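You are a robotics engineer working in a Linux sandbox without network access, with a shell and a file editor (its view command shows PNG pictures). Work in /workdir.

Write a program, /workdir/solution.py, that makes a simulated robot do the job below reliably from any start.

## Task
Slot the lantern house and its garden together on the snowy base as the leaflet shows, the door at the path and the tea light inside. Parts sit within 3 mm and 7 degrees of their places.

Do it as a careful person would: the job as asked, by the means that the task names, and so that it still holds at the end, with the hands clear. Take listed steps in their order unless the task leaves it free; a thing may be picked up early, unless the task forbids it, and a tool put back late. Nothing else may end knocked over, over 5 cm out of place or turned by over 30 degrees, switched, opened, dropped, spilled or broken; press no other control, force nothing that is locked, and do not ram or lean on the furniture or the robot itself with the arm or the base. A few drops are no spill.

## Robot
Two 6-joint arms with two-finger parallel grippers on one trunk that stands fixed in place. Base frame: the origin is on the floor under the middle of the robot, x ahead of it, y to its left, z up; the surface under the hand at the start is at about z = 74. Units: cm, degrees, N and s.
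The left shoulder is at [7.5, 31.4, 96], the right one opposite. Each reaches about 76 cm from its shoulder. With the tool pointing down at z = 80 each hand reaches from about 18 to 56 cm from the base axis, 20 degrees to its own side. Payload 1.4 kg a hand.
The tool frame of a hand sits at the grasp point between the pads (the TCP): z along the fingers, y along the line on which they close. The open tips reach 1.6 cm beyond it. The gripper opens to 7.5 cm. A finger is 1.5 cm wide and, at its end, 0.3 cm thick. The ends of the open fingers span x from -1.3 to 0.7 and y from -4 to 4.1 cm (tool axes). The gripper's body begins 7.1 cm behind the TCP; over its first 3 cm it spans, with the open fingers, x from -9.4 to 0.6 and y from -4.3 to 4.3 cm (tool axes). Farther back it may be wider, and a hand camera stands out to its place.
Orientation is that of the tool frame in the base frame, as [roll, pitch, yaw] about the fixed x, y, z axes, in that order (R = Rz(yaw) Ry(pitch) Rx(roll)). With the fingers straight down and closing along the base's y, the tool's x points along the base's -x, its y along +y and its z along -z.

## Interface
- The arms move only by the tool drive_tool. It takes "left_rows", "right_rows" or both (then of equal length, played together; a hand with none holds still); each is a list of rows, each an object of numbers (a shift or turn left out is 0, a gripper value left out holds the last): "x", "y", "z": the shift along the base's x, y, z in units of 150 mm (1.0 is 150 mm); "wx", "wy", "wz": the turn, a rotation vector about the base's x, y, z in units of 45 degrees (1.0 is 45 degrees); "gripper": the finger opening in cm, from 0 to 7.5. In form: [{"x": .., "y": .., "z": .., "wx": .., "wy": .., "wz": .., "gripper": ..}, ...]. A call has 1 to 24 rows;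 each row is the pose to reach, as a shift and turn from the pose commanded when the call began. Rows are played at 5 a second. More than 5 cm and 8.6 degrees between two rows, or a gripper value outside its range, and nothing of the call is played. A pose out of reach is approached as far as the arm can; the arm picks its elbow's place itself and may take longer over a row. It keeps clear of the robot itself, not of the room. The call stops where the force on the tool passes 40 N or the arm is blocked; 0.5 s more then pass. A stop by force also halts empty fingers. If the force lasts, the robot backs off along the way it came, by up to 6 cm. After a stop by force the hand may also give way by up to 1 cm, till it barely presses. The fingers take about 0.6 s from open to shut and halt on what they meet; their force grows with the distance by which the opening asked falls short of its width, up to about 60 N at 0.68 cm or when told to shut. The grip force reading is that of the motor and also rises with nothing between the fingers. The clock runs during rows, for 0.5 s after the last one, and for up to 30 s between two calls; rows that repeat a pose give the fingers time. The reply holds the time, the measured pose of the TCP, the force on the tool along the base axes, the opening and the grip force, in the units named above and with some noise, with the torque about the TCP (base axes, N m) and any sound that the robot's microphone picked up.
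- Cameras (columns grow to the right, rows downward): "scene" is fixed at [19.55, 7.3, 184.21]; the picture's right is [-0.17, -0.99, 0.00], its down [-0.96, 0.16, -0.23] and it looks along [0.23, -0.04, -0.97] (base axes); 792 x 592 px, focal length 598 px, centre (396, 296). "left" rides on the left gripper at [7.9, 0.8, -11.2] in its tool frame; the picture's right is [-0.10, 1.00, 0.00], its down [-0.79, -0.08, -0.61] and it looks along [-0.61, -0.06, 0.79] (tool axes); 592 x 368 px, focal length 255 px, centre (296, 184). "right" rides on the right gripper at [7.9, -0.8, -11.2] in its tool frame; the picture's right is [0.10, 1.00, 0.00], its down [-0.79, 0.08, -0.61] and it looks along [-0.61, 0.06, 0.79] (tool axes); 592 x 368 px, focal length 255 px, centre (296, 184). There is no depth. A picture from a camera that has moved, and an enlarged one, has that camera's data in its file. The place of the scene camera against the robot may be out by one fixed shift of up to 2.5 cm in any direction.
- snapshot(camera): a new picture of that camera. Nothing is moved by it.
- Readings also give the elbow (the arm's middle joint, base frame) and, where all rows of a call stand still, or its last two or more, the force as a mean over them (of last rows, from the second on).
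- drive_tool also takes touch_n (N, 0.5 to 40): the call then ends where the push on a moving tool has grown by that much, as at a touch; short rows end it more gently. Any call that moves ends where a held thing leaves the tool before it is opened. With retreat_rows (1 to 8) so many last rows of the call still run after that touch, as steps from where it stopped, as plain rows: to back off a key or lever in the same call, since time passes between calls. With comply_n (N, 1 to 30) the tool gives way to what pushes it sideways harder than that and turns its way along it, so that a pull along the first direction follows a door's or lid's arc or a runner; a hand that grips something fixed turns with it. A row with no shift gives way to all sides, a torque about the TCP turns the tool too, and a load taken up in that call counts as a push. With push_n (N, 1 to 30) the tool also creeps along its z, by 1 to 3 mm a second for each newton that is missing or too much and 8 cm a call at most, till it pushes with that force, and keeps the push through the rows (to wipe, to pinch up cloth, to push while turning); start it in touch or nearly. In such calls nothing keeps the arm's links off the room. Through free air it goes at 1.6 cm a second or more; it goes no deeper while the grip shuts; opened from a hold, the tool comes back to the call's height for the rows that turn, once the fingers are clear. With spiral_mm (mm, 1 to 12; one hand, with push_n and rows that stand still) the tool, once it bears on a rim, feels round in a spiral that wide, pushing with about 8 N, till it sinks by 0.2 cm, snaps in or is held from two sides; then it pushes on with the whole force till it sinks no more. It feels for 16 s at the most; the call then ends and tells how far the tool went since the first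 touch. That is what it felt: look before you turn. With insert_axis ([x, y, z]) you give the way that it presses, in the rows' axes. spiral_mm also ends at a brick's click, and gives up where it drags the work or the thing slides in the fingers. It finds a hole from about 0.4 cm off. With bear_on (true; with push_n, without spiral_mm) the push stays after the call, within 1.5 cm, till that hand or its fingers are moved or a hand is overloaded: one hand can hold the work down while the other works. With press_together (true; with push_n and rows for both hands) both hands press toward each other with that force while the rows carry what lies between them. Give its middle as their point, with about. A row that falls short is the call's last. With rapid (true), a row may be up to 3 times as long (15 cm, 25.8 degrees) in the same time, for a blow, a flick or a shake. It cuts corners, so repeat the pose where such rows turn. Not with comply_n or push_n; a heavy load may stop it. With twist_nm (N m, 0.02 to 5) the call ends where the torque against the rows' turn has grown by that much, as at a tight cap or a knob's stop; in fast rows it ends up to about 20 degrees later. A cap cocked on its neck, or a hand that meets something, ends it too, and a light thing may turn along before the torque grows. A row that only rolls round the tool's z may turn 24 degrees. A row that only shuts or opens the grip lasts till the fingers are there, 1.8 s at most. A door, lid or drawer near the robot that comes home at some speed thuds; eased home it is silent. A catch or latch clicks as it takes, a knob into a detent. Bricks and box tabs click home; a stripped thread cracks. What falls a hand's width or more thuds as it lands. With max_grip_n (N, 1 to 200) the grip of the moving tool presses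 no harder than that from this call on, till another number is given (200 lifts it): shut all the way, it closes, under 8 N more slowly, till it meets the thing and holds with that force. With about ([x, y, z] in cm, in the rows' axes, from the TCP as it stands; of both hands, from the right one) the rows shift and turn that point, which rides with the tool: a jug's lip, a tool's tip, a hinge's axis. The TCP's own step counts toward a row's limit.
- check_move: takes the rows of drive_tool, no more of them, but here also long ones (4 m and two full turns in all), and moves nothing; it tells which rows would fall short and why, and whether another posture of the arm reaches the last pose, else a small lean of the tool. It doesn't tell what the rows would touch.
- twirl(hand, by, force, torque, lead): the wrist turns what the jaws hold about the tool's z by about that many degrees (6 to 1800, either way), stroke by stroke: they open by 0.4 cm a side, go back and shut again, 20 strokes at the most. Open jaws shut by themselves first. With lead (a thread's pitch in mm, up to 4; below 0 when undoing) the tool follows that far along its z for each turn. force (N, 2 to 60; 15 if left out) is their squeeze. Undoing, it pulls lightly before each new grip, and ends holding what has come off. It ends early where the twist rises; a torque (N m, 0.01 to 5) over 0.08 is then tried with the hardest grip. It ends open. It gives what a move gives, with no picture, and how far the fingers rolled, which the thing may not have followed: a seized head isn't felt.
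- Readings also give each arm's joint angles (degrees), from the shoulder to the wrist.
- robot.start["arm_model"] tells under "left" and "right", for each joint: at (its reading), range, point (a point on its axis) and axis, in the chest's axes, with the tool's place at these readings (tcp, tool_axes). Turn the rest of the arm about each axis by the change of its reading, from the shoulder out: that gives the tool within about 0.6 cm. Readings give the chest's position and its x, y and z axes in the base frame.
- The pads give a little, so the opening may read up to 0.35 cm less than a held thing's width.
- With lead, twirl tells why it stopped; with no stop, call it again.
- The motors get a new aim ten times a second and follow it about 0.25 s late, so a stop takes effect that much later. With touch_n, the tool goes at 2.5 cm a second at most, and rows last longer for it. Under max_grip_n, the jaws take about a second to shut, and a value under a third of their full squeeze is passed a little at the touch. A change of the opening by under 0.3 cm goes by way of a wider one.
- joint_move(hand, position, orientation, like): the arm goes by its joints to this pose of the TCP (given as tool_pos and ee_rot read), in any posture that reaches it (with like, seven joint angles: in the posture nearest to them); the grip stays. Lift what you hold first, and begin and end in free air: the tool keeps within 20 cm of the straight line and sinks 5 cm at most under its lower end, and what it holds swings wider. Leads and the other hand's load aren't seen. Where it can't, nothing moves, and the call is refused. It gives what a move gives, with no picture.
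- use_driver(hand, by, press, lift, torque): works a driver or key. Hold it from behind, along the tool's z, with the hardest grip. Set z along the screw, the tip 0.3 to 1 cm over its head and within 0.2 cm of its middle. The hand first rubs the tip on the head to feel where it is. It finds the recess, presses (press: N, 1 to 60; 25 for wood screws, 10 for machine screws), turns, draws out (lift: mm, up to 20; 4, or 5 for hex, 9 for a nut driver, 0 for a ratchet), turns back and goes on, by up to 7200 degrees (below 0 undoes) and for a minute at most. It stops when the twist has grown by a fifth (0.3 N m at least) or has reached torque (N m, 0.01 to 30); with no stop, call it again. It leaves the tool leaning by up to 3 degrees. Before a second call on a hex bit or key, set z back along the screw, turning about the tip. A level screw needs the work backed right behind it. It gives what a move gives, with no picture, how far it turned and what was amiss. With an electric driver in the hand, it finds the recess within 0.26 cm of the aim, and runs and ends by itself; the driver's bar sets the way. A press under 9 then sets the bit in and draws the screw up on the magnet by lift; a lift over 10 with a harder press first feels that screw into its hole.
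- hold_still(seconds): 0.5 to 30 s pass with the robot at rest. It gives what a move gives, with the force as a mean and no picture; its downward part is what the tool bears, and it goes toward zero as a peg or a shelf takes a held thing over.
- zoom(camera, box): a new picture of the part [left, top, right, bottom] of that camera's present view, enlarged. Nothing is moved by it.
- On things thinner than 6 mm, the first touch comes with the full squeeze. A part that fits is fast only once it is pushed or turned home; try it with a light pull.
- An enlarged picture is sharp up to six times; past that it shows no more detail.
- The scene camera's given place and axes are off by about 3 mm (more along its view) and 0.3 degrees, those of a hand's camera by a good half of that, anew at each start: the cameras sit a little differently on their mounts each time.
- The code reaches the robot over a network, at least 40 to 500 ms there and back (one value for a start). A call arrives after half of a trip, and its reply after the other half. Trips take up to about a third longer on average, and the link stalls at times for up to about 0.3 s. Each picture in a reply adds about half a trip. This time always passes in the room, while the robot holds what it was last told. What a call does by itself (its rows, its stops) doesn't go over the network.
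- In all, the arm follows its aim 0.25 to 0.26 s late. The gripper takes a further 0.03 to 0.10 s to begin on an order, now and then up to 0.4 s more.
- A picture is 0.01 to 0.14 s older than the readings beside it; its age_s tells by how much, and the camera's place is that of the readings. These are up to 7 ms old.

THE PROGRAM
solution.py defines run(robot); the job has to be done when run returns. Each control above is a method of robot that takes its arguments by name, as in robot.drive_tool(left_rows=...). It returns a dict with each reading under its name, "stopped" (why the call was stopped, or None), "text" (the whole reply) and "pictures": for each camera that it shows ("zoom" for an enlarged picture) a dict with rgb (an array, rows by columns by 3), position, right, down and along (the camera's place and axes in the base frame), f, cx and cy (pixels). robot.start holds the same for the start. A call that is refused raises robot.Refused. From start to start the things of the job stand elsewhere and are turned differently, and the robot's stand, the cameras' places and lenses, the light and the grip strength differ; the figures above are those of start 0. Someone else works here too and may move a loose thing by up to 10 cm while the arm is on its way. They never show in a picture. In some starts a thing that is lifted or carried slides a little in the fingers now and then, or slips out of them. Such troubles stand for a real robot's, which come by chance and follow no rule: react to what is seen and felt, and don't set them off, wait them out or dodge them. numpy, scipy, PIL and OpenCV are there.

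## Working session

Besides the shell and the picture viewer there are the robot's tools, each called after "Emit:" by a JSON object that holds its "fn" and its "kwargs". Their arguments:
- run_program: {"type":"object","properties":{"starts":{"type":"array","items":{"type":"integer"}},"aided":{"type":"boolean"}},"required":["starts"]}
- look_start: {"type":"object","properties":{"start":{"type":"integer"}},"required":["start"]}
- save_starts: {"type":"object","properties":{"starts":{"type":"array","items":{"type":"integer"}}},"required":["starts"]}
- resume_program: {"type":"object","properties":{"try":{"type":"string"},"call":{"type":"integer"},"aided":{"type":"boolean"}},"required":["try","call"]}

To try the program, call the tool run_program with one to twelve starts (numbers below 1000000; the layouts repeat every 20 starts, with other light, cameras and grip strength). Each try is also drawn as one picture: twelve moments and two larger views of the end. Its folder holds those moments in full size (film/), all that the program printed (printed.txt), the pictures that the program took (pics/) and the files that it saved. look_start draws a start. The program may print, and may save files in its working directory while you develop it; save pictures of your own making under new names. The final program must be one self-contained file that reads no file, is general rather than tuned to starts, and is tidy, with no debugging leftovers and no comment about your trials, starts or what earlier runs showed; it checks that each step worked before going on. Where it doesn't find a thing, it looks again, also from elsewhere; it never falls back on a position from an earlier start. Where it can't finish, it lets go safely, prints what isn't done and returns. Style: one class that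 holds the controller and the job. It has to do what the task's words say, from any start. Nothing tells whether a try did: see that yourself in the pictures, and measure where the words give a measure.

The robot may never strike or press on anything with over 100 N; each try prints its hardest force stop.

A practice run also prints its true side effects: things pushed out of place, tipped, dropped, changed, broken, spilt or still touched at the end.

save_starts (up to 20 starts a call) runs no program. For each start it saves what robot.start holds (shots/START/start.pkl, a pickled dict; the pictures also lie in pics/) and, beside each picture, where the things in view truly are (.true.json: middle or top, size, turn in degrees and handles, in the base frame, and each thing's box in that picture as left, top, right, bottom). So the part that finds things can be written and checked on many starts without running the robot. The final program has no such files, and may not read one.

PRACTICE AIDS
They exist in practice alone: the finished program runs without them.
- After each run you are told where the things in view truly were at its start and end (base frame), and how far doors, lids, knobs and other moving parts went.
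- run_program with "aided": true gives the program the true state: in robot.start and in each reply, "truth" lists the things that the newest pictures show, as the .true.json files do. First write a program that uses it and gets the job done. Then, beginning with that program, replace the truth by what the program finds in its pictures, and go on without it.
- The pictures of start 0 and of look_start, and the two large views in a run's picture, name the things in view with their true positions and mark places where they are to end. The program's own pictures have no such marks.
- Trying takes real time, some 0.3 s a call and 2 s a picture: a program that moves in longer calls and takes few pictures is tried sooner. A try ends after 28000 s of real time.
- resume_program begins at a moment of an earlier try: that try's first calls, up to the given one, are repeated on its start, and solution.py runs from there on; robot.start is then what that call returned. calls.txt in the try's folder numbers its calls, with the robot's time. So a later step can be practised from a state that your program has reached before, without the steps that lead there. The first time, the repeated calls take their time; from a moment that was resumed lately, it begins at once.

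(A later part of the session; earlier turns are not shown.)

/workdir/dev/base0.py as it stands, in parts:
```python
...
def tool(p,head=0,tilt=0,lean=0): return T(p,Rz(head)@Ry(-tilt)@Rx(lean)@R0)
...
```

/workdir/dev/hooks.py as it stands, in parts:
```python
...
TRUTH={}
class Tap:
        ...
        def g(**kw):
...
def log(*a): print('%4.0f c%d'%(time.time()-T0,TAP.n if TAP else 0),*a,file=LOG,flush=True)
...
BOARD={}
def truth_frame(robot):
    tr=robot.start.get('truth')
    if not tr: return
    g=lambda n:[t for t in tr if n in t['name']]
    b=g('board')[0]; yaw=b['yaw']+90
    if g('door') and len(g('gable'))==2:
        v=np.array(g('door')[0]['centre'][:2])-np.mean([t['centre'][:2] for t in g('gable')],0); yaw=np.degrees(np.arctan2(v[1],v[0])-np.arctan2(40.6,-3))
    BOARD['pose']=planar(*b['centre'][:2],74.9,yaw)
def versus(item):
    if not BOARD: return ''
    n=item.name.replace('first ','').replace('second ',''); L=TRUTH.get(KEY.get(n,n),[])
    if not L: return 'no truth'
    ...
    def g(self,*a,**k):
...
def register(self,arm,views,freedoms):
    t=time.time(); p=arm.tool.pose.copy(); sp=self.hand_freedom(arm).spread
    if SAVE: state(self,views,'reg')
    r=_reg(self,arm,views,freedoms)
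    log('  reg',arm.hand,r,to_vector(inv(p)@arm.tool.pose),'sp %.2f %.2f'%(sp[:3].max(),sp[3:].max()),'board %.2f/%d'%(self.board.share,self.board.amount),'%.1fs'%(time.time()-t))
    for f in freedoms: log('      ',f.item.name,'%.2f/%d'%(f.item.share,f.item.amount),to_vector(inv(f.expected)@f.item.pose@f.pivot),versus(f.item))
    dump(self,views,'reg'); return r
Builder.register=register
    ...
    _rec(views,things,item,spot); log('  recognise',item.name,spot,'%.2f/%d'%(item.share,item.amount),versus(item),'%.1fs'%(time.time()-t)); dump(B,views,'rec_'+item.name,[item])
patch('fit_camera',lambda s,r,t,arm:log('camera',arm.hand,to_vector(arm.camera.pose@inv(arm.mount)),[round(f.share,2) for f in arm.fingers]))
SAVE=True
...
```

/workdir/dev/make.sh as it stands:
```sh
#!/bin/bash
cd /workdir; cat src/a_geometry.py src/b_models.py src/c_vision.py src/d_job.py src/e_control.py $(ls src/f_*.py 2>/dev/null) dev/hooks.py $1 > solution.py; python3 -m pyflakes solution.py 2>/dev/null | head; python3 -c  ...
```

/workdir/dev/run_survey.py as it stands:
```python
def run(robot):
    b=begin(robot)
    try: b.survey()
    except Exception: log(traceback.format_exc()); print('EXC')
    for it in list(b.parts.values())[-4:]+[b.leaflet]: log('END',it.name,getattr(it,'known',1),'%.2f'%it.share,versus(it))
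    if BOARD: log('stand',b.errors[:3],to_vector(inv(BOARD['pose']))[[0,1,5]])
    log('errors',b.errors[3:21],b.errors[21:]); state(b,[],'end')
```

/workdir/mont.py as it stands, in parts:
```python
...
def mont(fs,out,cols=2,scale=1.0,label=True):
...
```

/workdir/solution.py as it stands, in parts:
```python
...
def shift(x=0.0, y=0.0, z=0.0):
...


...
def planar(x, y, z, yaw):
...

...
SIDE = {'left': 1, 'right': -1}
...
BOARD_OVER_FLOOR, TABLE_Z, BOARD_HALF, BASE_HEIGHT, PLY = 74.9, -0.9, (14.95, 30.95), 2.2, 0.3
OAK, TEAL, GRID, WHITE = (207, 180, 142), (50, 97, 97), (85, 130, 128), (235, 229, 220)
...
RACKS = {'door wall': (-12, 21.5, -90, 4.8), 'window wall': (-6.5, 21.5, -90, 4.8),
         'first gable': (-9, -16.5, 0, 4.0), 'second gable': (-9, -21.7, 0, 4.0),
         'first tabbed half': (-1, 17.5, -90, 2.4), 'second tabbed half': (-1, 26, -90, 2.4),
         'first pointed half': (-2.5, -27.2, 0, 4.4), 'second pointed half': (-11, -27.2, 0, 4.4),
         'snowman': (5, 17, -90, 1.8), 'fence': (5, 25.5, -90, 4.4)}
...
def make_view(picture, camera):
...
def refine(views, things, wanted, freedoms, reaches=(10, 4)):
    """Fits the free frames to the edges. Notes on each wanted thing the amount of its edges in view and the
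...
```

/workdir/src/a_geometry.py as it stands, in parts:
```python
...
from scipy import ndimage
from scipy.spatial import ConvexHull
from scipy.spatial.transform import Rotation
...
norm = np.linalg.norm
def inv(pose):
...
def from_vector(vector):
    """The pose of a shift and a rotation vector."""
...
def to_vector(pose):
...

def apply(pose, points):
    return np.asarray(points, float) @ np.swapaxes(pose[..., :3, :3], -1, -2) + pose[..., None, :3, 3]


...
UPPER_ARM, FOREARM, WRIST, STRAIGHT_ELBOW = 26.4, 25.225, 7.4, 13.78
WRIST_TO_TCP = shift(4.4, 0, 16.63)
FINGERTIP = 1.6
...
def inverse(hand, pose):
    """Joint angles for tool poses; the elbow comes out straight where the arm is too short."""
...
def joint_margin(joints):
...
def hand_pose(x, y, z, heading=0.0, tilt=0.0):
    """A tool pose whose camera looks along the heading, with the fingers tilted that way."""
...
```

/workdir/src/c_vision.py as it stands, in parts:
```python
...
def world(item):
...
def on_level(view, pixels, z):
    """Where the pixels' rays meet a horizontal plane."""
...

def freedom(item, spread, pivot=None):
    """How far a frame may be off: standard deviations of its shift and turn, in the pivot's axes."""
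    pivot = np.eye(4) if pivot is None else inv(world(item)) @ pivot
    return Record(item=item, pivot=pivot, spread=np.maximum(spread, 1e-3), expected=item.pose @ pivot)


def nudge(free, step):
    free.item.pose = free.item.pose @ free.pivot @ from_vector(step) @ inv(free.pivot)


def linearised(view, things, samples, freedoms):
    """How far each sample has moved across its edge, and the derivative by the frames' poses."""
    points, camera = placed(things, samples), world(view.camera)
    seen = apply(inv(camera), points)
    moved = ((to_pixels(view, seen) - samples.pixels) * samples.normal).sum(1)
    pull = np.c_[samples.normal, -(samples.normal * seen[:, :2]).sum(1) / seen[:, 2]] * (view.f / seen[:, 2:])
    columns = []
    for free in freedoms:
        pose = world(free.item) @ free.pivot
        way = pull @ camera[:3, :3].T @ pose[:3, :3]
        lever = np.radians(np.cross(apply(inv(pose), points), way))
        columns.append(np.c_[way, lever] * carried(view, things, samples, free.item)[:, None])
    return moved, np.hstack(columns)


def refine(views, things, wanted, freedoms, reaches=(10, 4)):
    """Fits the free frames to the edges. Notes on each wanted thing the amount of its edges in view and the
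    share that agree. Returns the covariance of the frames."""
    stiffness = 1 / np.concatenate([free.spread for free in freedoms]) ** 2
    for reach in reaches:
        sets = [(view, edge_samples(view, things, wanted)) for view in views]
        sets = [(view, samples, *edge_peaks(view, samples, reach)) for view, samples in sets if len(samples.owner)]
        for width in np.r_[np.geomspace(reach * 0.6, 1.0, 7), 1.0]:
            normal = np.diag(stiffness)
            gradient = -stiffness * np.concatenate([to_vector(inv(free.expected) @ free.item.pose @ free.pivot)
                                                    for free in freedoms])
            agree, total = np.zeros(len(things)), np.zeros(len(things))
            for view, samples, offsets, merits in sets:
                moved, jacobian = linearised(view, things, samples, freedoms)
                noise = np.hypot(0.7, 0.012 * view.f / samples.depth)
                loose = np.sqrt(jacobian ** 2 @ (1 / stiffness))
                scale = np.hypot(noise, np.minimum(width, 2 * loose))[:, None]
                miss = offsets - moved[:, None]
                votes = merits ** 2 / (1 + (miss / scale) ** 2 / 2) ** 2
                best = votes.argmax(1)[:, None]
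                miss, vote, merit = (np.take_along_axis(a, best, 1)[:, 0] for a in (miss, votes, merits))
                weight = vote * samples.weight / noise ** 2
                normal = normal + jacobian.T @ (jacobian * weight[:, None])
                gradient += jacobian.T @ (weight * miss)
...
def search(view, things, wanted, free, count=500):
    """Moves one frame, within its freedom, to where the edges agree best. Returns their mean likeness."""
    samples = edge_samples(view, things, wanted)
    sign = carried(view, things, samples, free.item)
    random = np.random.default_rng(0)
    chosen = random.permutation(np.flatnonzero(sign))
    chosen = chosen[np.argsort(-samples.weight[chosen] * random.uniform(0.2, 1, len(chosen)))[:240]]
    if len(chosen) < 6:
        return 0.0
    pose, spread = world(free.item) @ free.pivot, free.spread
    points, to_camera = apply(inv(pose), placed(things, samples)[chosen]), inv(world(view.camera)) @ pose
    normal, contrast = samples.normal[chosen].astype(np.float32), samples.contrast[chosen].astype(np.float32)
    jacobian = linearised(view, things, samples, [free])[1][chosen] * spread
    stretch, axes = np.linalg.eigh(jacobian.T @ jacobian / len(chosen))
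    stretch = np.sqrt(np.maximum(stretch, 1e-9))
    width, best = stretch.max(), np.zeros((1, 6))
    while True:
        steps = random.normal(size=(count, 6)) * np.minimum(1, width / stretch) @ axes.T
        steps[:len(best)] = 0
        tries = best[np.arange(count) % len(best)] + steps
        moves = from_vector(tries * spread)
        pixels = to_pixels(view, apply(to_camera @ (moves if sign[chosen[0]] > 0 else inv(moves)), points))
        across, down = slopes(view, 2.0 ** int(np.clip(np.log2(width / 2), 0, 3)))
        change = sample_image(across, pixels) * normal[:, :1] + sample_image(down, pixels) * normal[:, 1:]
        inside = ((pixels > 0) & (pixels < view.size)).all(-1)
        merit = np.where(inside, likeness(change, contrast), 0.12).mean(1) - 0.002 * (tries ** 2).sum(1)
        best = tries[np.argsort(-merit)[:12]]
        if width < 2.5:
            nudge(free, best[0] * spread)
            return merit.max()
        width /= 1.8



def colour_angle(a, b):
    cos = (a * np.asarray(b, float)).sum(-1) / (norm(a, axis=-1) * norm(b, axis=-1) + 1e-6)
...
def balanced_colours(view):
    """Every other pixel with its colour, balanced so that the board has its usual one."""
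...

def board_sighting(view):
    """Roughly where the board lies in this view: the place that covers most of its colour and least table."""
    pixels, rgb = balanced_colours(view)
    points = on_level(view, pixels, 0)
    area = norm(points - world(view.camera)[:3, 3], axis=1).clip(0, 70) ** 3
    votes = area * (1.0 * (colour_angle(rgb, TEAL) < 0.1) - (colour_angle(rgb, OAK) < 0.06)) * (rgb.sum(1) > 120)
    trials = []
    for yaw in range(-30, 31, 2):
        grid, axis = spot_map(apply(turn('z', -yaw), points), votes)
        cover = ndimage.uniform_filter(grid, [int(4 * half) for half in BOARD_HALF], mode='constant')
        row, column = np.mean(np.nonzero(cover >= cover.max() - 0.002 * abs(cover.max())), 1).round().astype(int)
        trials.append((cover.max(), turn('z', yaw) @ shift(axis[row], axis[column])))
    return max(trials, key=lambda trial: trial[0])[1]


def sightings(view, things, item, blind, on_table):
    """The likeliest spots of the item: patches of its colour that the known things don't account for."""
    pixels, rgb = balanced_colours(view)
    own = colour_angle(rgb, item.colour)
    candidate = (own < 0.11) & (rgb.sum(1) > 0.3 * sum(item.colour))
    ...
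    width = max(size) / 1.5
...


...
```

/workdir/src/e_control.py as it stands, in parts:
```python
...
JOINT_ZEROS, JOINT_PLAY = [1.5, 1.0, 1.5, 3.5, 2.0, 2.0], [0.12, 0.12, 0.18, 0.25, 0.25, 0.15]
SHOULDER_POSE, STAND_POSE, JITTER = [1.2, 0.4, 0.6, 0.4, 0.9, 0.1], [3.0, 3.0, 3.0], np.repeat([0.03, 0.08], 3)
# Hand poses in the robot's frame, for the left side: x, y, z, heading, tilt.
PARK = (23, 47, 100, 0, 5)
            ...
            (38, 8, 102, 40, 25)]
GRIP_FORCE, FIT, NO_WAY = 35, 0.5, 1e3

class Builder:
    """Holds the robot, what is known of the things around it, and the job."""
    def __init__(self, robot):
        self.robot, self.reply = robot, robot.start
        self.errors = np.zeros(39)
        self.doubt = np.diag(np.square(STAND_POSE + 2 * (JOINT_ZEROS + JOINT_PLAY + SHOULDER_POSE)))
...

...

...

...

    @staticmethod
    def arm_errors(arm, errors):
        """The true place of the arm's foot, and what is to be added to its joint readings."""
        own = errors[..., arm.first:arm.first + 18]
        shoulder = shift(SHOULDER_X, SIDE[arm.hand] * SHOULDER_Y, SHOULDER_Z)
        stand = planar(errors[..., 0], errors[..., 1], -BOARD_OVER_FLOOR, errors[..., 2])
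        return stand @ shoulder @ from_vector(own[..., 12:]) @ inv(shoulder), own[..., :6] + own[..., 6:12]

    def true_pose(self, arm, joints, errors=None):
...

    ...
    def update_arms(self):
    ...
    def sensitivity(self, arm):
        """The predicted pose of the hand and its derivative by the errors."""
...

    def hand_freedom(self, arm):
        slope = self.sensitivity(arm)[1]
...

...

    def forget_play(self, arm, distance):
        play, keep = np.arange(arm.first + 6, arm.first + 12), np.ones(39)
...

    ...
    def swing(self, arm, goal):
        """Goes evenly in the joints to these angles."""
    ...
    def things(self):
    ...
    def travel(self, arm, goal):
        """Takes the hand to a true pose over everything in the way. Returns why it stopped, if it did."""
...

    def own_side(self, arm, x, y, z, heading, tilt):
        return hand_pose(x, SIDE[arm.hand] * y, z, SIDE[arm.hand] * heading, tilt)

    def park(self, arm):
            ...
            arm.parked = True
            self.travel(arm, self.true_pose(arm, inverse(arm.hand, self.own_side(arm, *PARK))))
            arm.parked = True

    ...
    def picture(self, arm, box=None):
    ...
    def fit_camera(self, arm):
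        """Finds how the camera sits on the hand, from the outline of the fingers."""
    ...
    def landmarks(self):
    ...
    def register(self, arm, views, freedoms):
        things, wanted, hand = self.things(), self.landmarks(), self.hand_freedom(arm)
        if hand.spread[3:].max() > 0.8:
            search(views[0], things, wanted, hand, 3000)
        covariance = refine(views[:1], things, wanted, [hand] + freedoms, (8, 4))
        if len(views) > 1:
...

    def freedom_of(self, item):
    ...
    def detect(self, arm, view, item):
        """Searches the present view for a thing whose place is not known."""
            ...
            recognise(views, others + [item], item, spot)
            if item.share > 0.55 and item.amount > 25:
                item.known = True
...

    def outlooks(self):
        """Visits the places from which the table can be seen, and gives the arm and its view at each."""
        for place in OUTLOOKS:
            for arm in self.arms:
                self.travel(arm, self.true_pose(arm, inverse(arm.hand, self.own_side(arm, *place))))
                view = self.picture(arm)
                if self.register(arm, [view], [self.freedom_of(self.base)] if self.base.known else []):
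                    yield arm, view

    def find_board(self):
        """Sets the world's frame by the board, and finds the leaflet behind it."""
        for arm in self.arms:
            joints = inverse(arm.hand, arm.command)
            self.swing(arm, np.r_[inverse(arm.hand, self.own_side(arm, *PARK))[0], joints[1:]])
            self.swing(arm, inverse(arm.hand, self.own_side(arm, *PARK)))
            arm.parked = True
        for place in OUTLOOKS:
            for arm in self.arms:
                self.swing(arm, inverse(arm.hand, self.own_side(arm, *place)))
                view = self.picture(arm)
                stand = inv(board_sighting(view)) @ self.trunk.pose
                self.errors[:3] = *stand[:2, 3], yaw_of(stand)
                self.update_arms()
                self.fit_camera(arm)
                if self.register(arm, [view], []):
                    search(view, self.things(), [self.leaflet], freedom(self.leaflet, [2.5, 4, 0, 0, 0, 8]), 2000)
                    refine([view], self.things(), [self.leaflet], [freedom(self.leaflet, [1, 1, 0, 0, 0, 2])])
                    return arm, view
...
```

View /tmp/m.png

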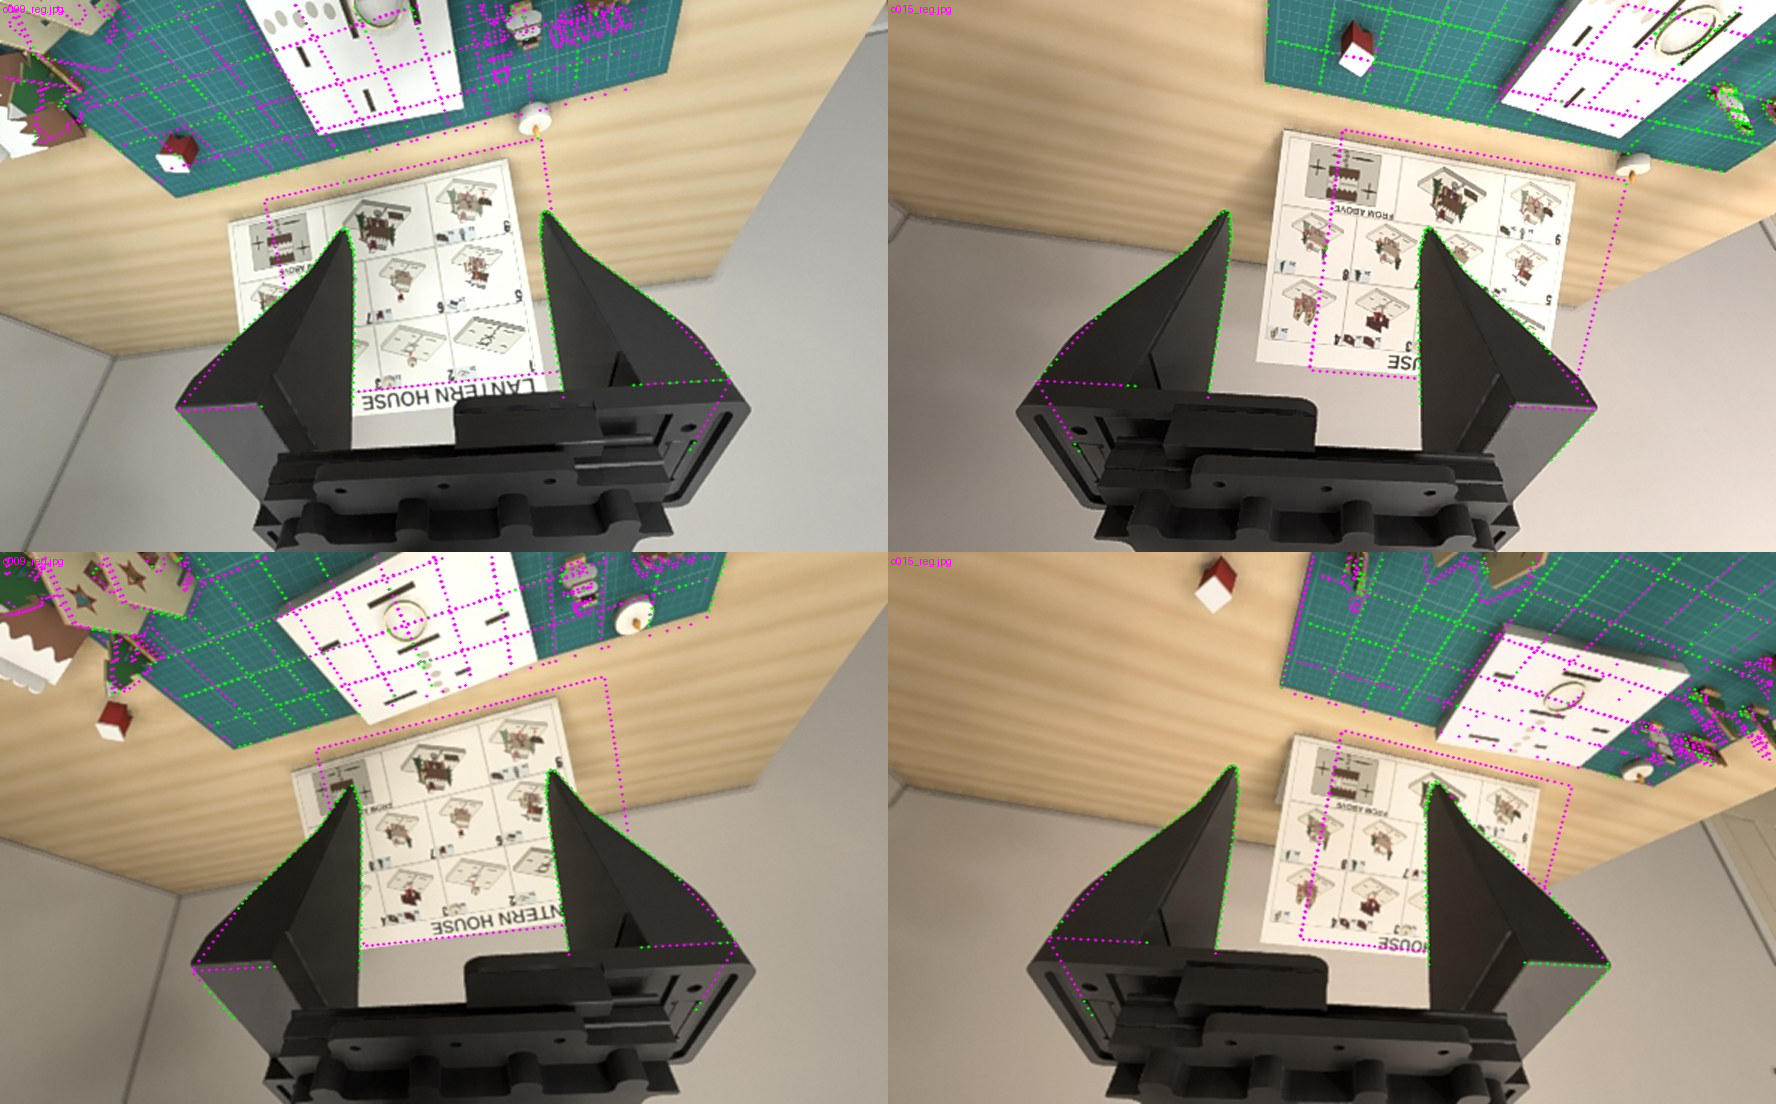

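```bash
cd /workdir; ls shots/3 shots/3/pics; python3 - <<'E'
from mont import mont
import glob
mont([glob.glob('shots/%d/pics/*scene.png'%i)[0] for i in range(20)],'/tmp/m.png',5,0.5)
E
```

```text
shots/3:
pics
start.pkl

shots/3/pics:
000_left.json
000_left.png
000_left.true.json
000_right.json
000_right.png
000_right.true.json
000_scene.json
000_scene.png
000_scene.true.json
```

View /tmp/m.png

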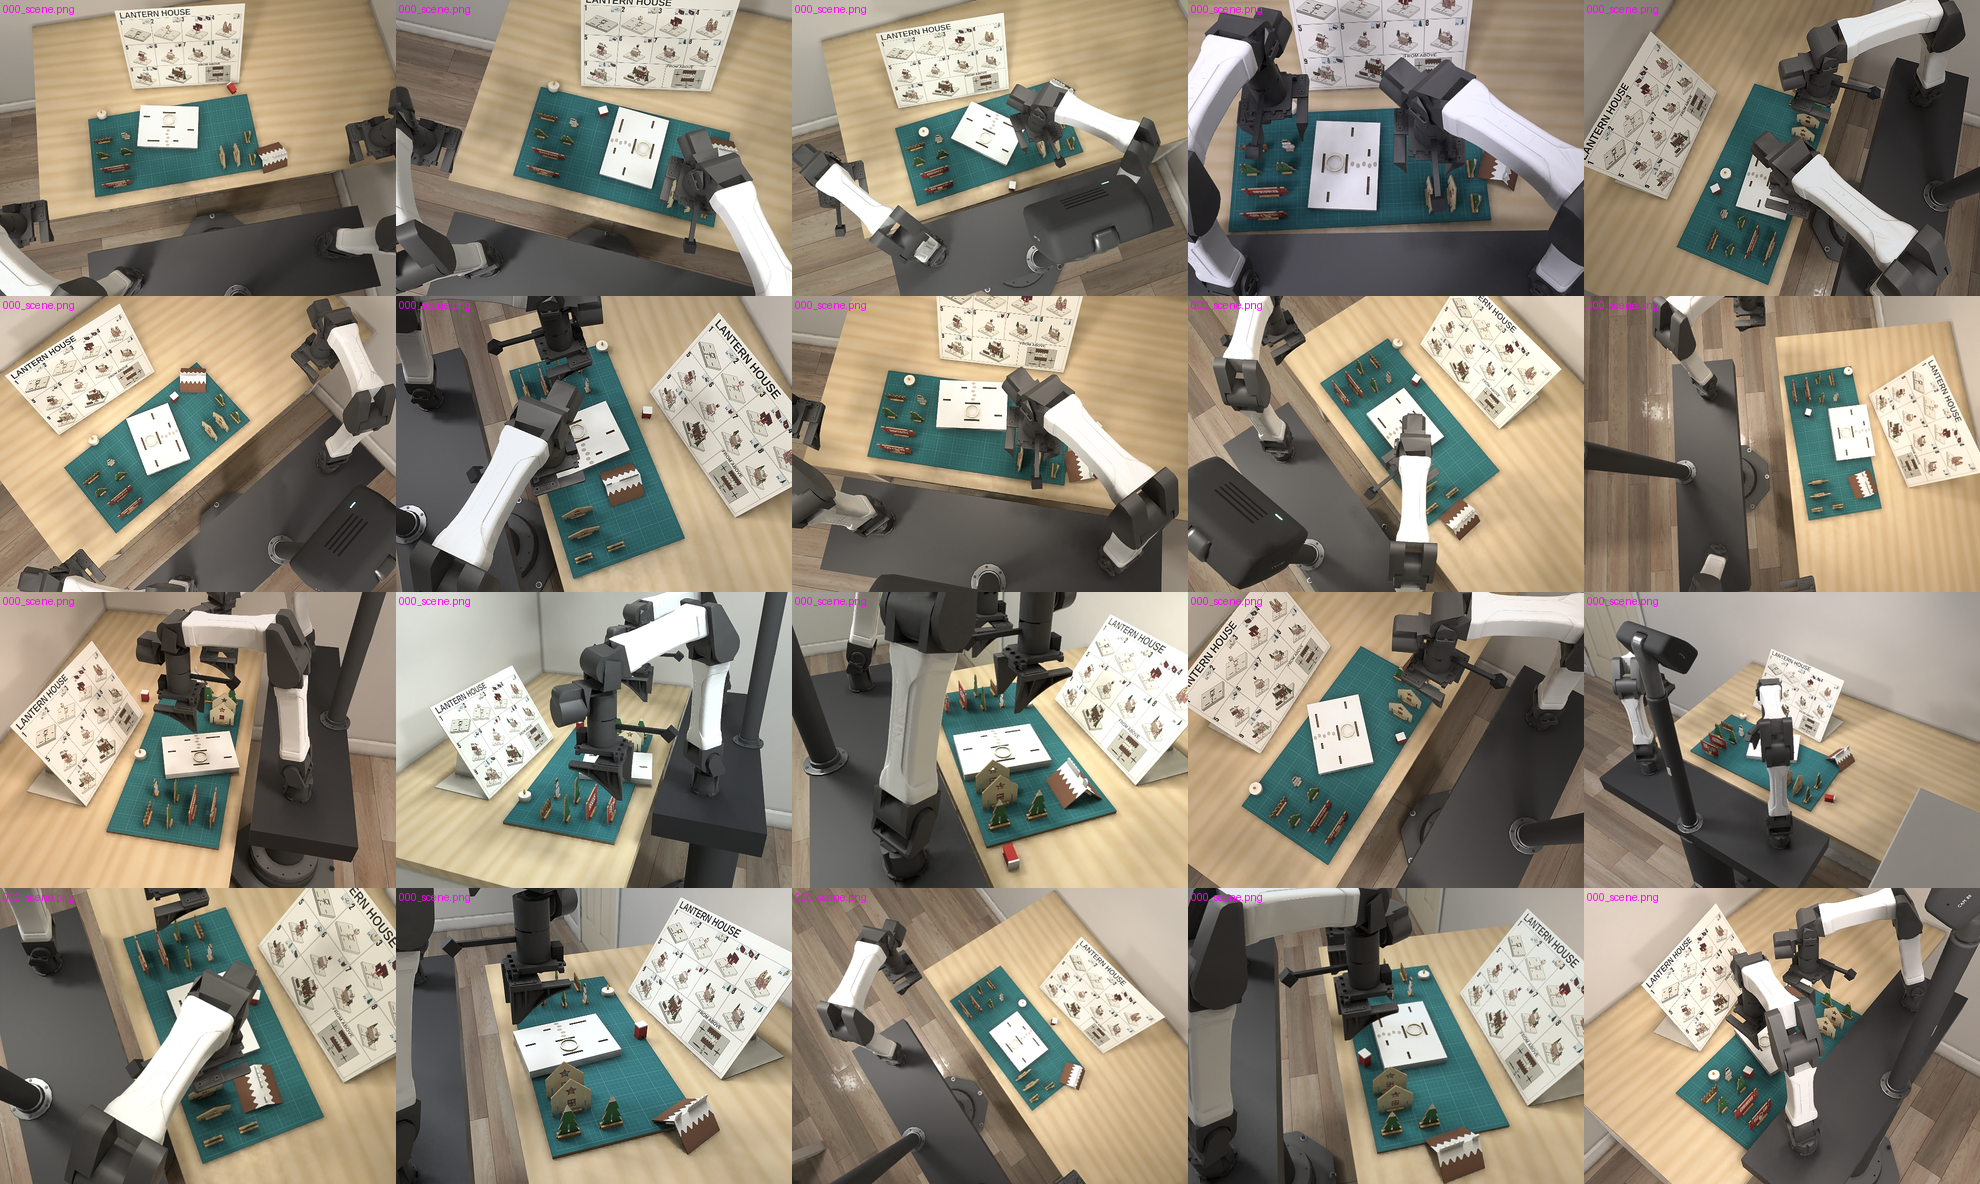

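```bash
cd /workdir; cp -r src src_v1; python3 - <<'E'
s=open('src/c_vision.py').read()
a=s.index("def freedom(item"); b=s.index("def linearised")
s=s[:a]+'''def freedom(item, spread, pivot=None):
    """How far a frame may be off, in the pivot's axes: standard deviations of its shift and turn, or a covariance."""
    pivot = np.eye(4) if pivot is None else inv(world(item)) @ pivot
    root = np.linalg.cholesky(spread) if np.ndim(spread) == 2 else np.diag(np.maximum(spread, 1e-3))
    return Record(item=item, pivot=tidy(pivot), root=root, expected=item.pose @ pivot)


def nudge(free, step):
    free.item.pose = tidy(free.item.pose @ free.pivot @ from_vector(step) @ inv(free.pivot))


'''+s[b:]
s=s.replace("""    stiffness = 1 / np.concatenate([free.spread for free in freedoms]) ** 2
""","""    root = block_diag(*[free.root for free in freedoms])
    stiffness = np.linalg.inv(root @ root.T)
""")
s=s.replace("""            normal = np.diag(stiffness)
            gradient = -stiffness * np.concatenate(""","""            normal = stiffness
            gradient = -stiffness @ np.concatenate(""")
s=s.replace("loose = np.sqrt(jacobian ** 2 @ (1 / stiffness))","loose = norm(jacobian @ root, axis=1)")
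s=s.replace("pose, spread = world(free.item) @ free.pivot, free.spread","pose = world(free.item) @ free.pivot")
s=s.replace("[1][chosen] * spread","[1][chosen] @ free.root")
s=s.replace("from_vector(tries * spread)","from_vector(tries @ free.root.T)")
s=s.replace("nudge(free, best[0] * spread)","nudge(free, free.root @ best[0])")
s=s.replace("        width /= 1.8\n\n\n\n","        width /= 1.8\n\n\n")
a=s.index("def board_sighting"); b=s.index("def sightings")
s=s[:a]+'''def fit_board(view, free):
    """Moves the frame that carries the camera till the board's colour lies on the board and the table's beside it."""
    pixels, rgb = balanced_colours(view)
    size = view.size[::-1] // 2
    teal, oak = (ndimage.binary_opening(((colour_angle(rgb, colour) < limit) & (rgb.sum(1) > 120)).reshape(size),
                                        iterations=2) for colour, limit in ((TEAL, 0.12), (OAK, 0.07)))
    if teal.sum() < 1500:
        return
    hull = cv2.convexHull(np.argwhere(teal)[:, ::-1].astype(np.int32))
    inside = cv2.fillConvexPoly(np.zeros(size, np.uint8), hull, 1) > 0
    beside = oak & ~inside & ndimage.binary_dilation(inside, iterations=8)
    side = (1.0 * (inside & ~ndimage.binary_erosion(inside)) - beside).ravel()
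    pixels, side, start = pixels[side != 0], side[side != 0], free.item.pose

    def misses(step):
        free.item.pose = start
        nudge(free, free.root @ step)
        outside = (abs(on_level(view, pixels, 0)[:, :2]) - BOARD_HALF).max(1)
        return np.r_[np.maximum(side * outside, 0), step]

    misses(least_squares(misses, np.zeros(6), loss='soft_l1').x)


'''+s[b:]
open('src/c_vision.py','w').write(s)
s=open('src/a_geometry.py').read()
s=s.replace("from scipy.spatial import ConvexHull","from scipy.linalg import block_diag\nfrom scipy.optimize import least_squares\nfrom scipy.spatial import ConvexHull")
s=s.replace("def apply(pose","def tidy(pose):\n    return from_vector(to_vector(pose))\n\n\ndef apply(pose")
open('src/a_geometry.py','w').write(s)

s=open('src/e_control.py').read()
a=s.index("    def hand_freedom"); b=s.index("    def forget_play")
s=s[:a]+'''    def hand_doubt(self, arm):
        slope = self.sensitivity(arm)[1]
        return slope @ self.doubt @ slope.T + np.diag(JITTER ** 2)

    def learn(self, arm, covariance):
        """Corrects the arm's errors by the pose in which the hand has just been seen (a Kalman step)."""
        before = self.errors
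        for _ in range(4):
            (predicted, slope), expected = self.sensitivity(arm), self.hand_doubt(arm)
            miss = to_vector(inv(predicted) @ arm.tool.pose) + slope @ (self.errors - before)
            gain = self.doubt @ slope.T @ np.linalg.inv(expected)
            self.errors = before + gain @ miss
        self.doubt = self.doubt - gain @ (expected - covariance) @ gain.T

'''+s[b:]
s=s.replace("""self.landmarks(), self.hand_freedom(arm)
        if hand.spread[3:].max() > 0.8:
            search(views[0], things, wanted, hand, 3000)
""","""self.landmarks(), freedom(arm.tool, self.hand_doubt(arm))
        vagueness = norm(hand.root[3:])
        if vagueness > 3:
            fit_board(views[0], hand)
        if vagueness > 0.8:
            search(views[0], things, wanted, hand if vagueness <= 3 else freedom(arm.tool, [0.4] * 3 + [1.0] * 3), 2000)
""")
s=s.replace("[1.2, 0.4, 0.6, 0.4, 0.9, 0.1], [3.0, 3.0, 3.0]","[1.2, 0.4, 0.6, 0.4, 0.9, 0.1], [20, 20, 10]")
s=s.replace("self.errors = np.zeros(39)","self.errors = np.r_[-ARM_REACH, np.zeros(38)]")
s=s.replace("WRIST_TO_TCP = ","WRIST_TO_TCP = ")
open('src/e_control.py','w').write(s)
E
sed -i 's/^WRIST_TO_TCP = shift/ARM_REACH = 45.0\nWRIST_TO_TCP = shift/' src/a_geometry.py
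dev/make.sh dev/run_survey.py; cd /tmp; python3 - <<'E'
import sys; sys.path.insert(0,'/workdir')
from solution import *
for p in [(26,22,100,-25,0),(27,22,101,-25,0),(28,18,100,-20,0),(26,26,102,-20,3),(26,30,102,-15,3),(30,22,99,-60,0),(30,12,99,-60,0),(30,47,102,0,30),(42,20,100,0,10),(42,20,100,-20,8),(36,30,100,-90,5),(36,20,100,-90,5),(36,12,98,40,10),(34,14,98,60,5),(40,36,100,-100,5)]:
    j=inverse('left',hand_pose(*p)); print(p,j,joint_margin(j))
E
```

```text
(26, 22, 100, -25, 0) [ 22.34  -2.68 102.69  79.99  90.    -2.66] 8.00922062849024
(27, 22, 101, -25, 0) [21.53 -0.49 98.28 82.21 90.   -3.47] 5.793184763108613
(28, 18, 100, -20, 0) [27.33  4.89 94.96 80.14 90.    7.33] 7.856031548132933
(26, 26, 102, -20, 3) [ 12.59  -7.39 101.94  82.48  89.61  -7.4 ] 5.522775111597227
(26, 30, 102, -15, 3) [  2.23  -8.37 102.78  82.67  89.34 -12.75] 5.330430647791289
(30, 22, 99, -60, 0) [ 24.27   3.31  98.94  77.75  90.   -35.73] 10.24898033303981
(30, 12, 99, -60, 0) [ 39.78  15.18  85.07  79.75  90.   -20.22] 8.254519058378946
(30, 47, 102, 0, 30) [-41.09  -8.92 105.17  60.24  70.82 -37.06] 27.76365414726439
(42, 20, 100, 0, 10) [14.95 23.81 70.2  76.33 92.57 14.74] 11.673387419671968
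(42, 20, 100, -20, 8) [15.76 26.03 67.04 78.95 89.41 -4.2 ] 9.048606728179536
(36, 30, 100, -90, 5) [  5.59   6.4   92.57  80.54  85.02 -84.39] 7.459190131065924
(36, 20, 100, -90, 5) [ 23.32  11.61  86.52  79.89  85.41 -66.6 ] 8.109079083477695
(36, 12, 98, 40, 10) [28.76 17.23 83.57 75.54 99.31 68.46] 12.455570771245704
(34, 14, 98, 60, 5) [24.55 11.17 91.59 76.77 94.98 84.53] 11.234563692331449
(40, 36, 100, -100, 5) [  -5.31   14.79   82.57   83.97   85.18 -105.36] 4.031740702550081
```

```bash
cd /workdir; python3 - <<'E'
s=open('src/e_control.py').read()
a=s.index("PARK = "); b=s.index("GRIP_FORCE")
s=s[:a]+'''PARK, AGAINST_WALL = (23, 47, 100, 0, 5), (30, 47, 102, 0, 30)
OUTLOOKS = [(26, 22, 100, -25, 0), (42, 20, 100, -10, 10), (30, 20, 99, -70, 0), (36, 12, 98, 45, 10)]
'''+s[b:]
a=s.index("    def outlooks")
s=s[:a]+'''    def outlooks(self):
        """Visits the places from which the table can be seen, and gives the arm and its view at each."""
        for place in OUTLOOKS:
            for arm in self.arms:
                self.travel(arm, self.true_pose(arm, self.own_side(arm, place)))
                view = self.picture(arm)
                loose = [item for item in self.parts.values() if item.known and item.name not in RACKS and not item.parent]
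                if self.register(arm, [view], [self.freedom_of(item) for item in loose]):
                    yield arm, view

    def survey(self):
        """Finds the board, the leaflet and the parts that lie loose."""
        for arm in self.arms:
            self.swing(arm, np.r_[self.own_side(arm, PARK)[0], inverse(arm.hand, arm.command)[1:]])
        for arm in self.arms:
            self.swing(arm, self.own_side(arm, AGAINST_WALL))
            self.fit_camera(arm)
        for count, (arm, view) in enumerate(self.outlooks()):
            if self.leaflet.share < 0.4:
                search(view, self.things(), [self.leaflet], freedom(self.leaflet, [2.5, 4, 0, 0, 0, 8]), 2000)
                refine([view], self.things(), [self.leaflet], [freedom(self.leaflet, [1, 1, 0, 0, 0, 2])])
            for item in self.parts.values():
                if not item.known:
                    self.detect(arm, view, item)
            if count >= 3 and all(item.known for item in self.parts.values()):
                return
'''
s=s.replace('''    def own_side(self, arm, x, y, z, heading, tilt):
        return hand_pose(x, SIDE[arm.hand] * y, z, SIDE[arm.hand] * heading, tilt)
''','''    @staticmethod
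    def own_side(arm, place):
        """Joint angles for a place of the left hand, or for its mirror image."""
        x, y, z, heading, tilt = place
        return inverse(arm.hand, hand_pose(x, SIDE[arm.hand] * y, z, SIDE[arm.hand] * heading, tilt))
''')
s=s.replace("self.true_pose(arm, inverse(arm.hand, self.own_side(arm, *PARK)))","self.true_pose(arm, self.own_side(arm, PARK))")
s=s.replace("item.share > 0.55 and item.amount > 25","item.share > 0.65 and item.amount > 45")
open('src/e_control.py','w').write(s)
s=open('dev/hooks.py').read()
s=s.replace("sp=self.hand_freedom(arm).spread","sp=np.sqrt(np.diag(self.hand_doubt(arm)))")
s=s.replace("""    b=g('board')[0]; yaw=b['yaw']+90
""","""    if g('door') and len(g('gable'))==2:
        d=np.array(g('door')[0]['centre'][:2]); m=np.mean([t['centre'][:2] for t in g('gable')],0); v=d-m; yaw=np.degrees(np.arctan2(v[1],v[0])-np.arctan2(40.6,-3))
        BOARD['pose']=planar(*(d+m)/2,74.9,yaw)@shift(10.5,-1.2); return
    if not g('board'): return
    b=g('board')[0]; yaw=b['yaw']+90
""")
s=s.replace("[round(f.share,2) for f in arm.fingers]","np.array([f.share for f in arm.fingers])")
s=s.replace("for f in freedoms: log(","for f in freedoms:\n      if f.item.amount>5: log(")
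open('dev/hooks.py','w').write(s)
E
dev/make.sh dev/run_survey.py; cat > dev/off.py <<'E'
import sys,gzip,pickle,os; sys.path.insert(0,'/workdir'); os.chdir('/tmp')
import solution as S
from solution import *
class Fake: n=0
S.TAP=Fake(); S.SAVE=False; S.LOG=sys.stdout
def load(f):
    d,vs,tr=pickle.load(gzip.open('/workdir/'+f)); b=Builder.__new__(Builder); vars(b).update(d); S.B=b; S.TRUTH.clear(); S.TRUTH.update(tr)
    views=[make_view(dict(rgb=v.rgb,f=v.f,cx=v.centre[0],cy=v.centre[1]),v.camera) for v in vs]
    return b,views
def armof(b,views): return [a for a in b.arms if a.camera is views[0].camera][0]
E
python3 - <<'E'
from dev.off import *
for f in ['runs/008_start3/s009_reg.pk','runs/008_start3/s015_reg.pk','runs/008_start7/s009_reg.pk','runs/008_start7/s015_reg.pk','runs/008_start7/s021_reg.pk','runs/008_start12/s009_reg.pk']:
    b,v=load(f); b.errors[:3]=-45,0,0; b.doubt[:3,:3]=np.diag([400,400,100]); b.update_arms()
    b.register(armof(b,v),v,[]); print(b.errors[:3])
E
```

```text
   1 c0   reg left False [0. 0. 0. 0. 0. 0.] sp 20.67 9.41 board 0.32/405 1.4s
[-45.   0.   0.]
   3 c0   reg right True [-7.   -9.64  3.8   1.42 -1.29  3.68] sp 20.67 9.41 board 0.55/356 0.8s
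[-35.1   -6.24  -3.59]
   4 c0   reg left False [-0. -0.  0.  0.  0.  0.] sp 20.67 9.41 board 0.18/380 1.0s
[-45.   0.   0.]
   5 c0   reg right True [ -2.44 -13.02   1.61  -1.05   1.52  -2.07] sp 20.67 9.42 board 0.71/521 0.9s
[-40.06 -13.45   2.11]
   6 c0   reg left True [-12.8   -3.48   1.18  -0.6    0.17   2.44] sp 21.04 10.27 board 0.68/590 0.9s
[-40.5  -10.96  -2.33]
   7 c0   reg left False [-0. -0.  0.  0.  0.  0.] sp 20.67 9.40 board 0.22/368 0.8s
[-45.   0.   0.]
```

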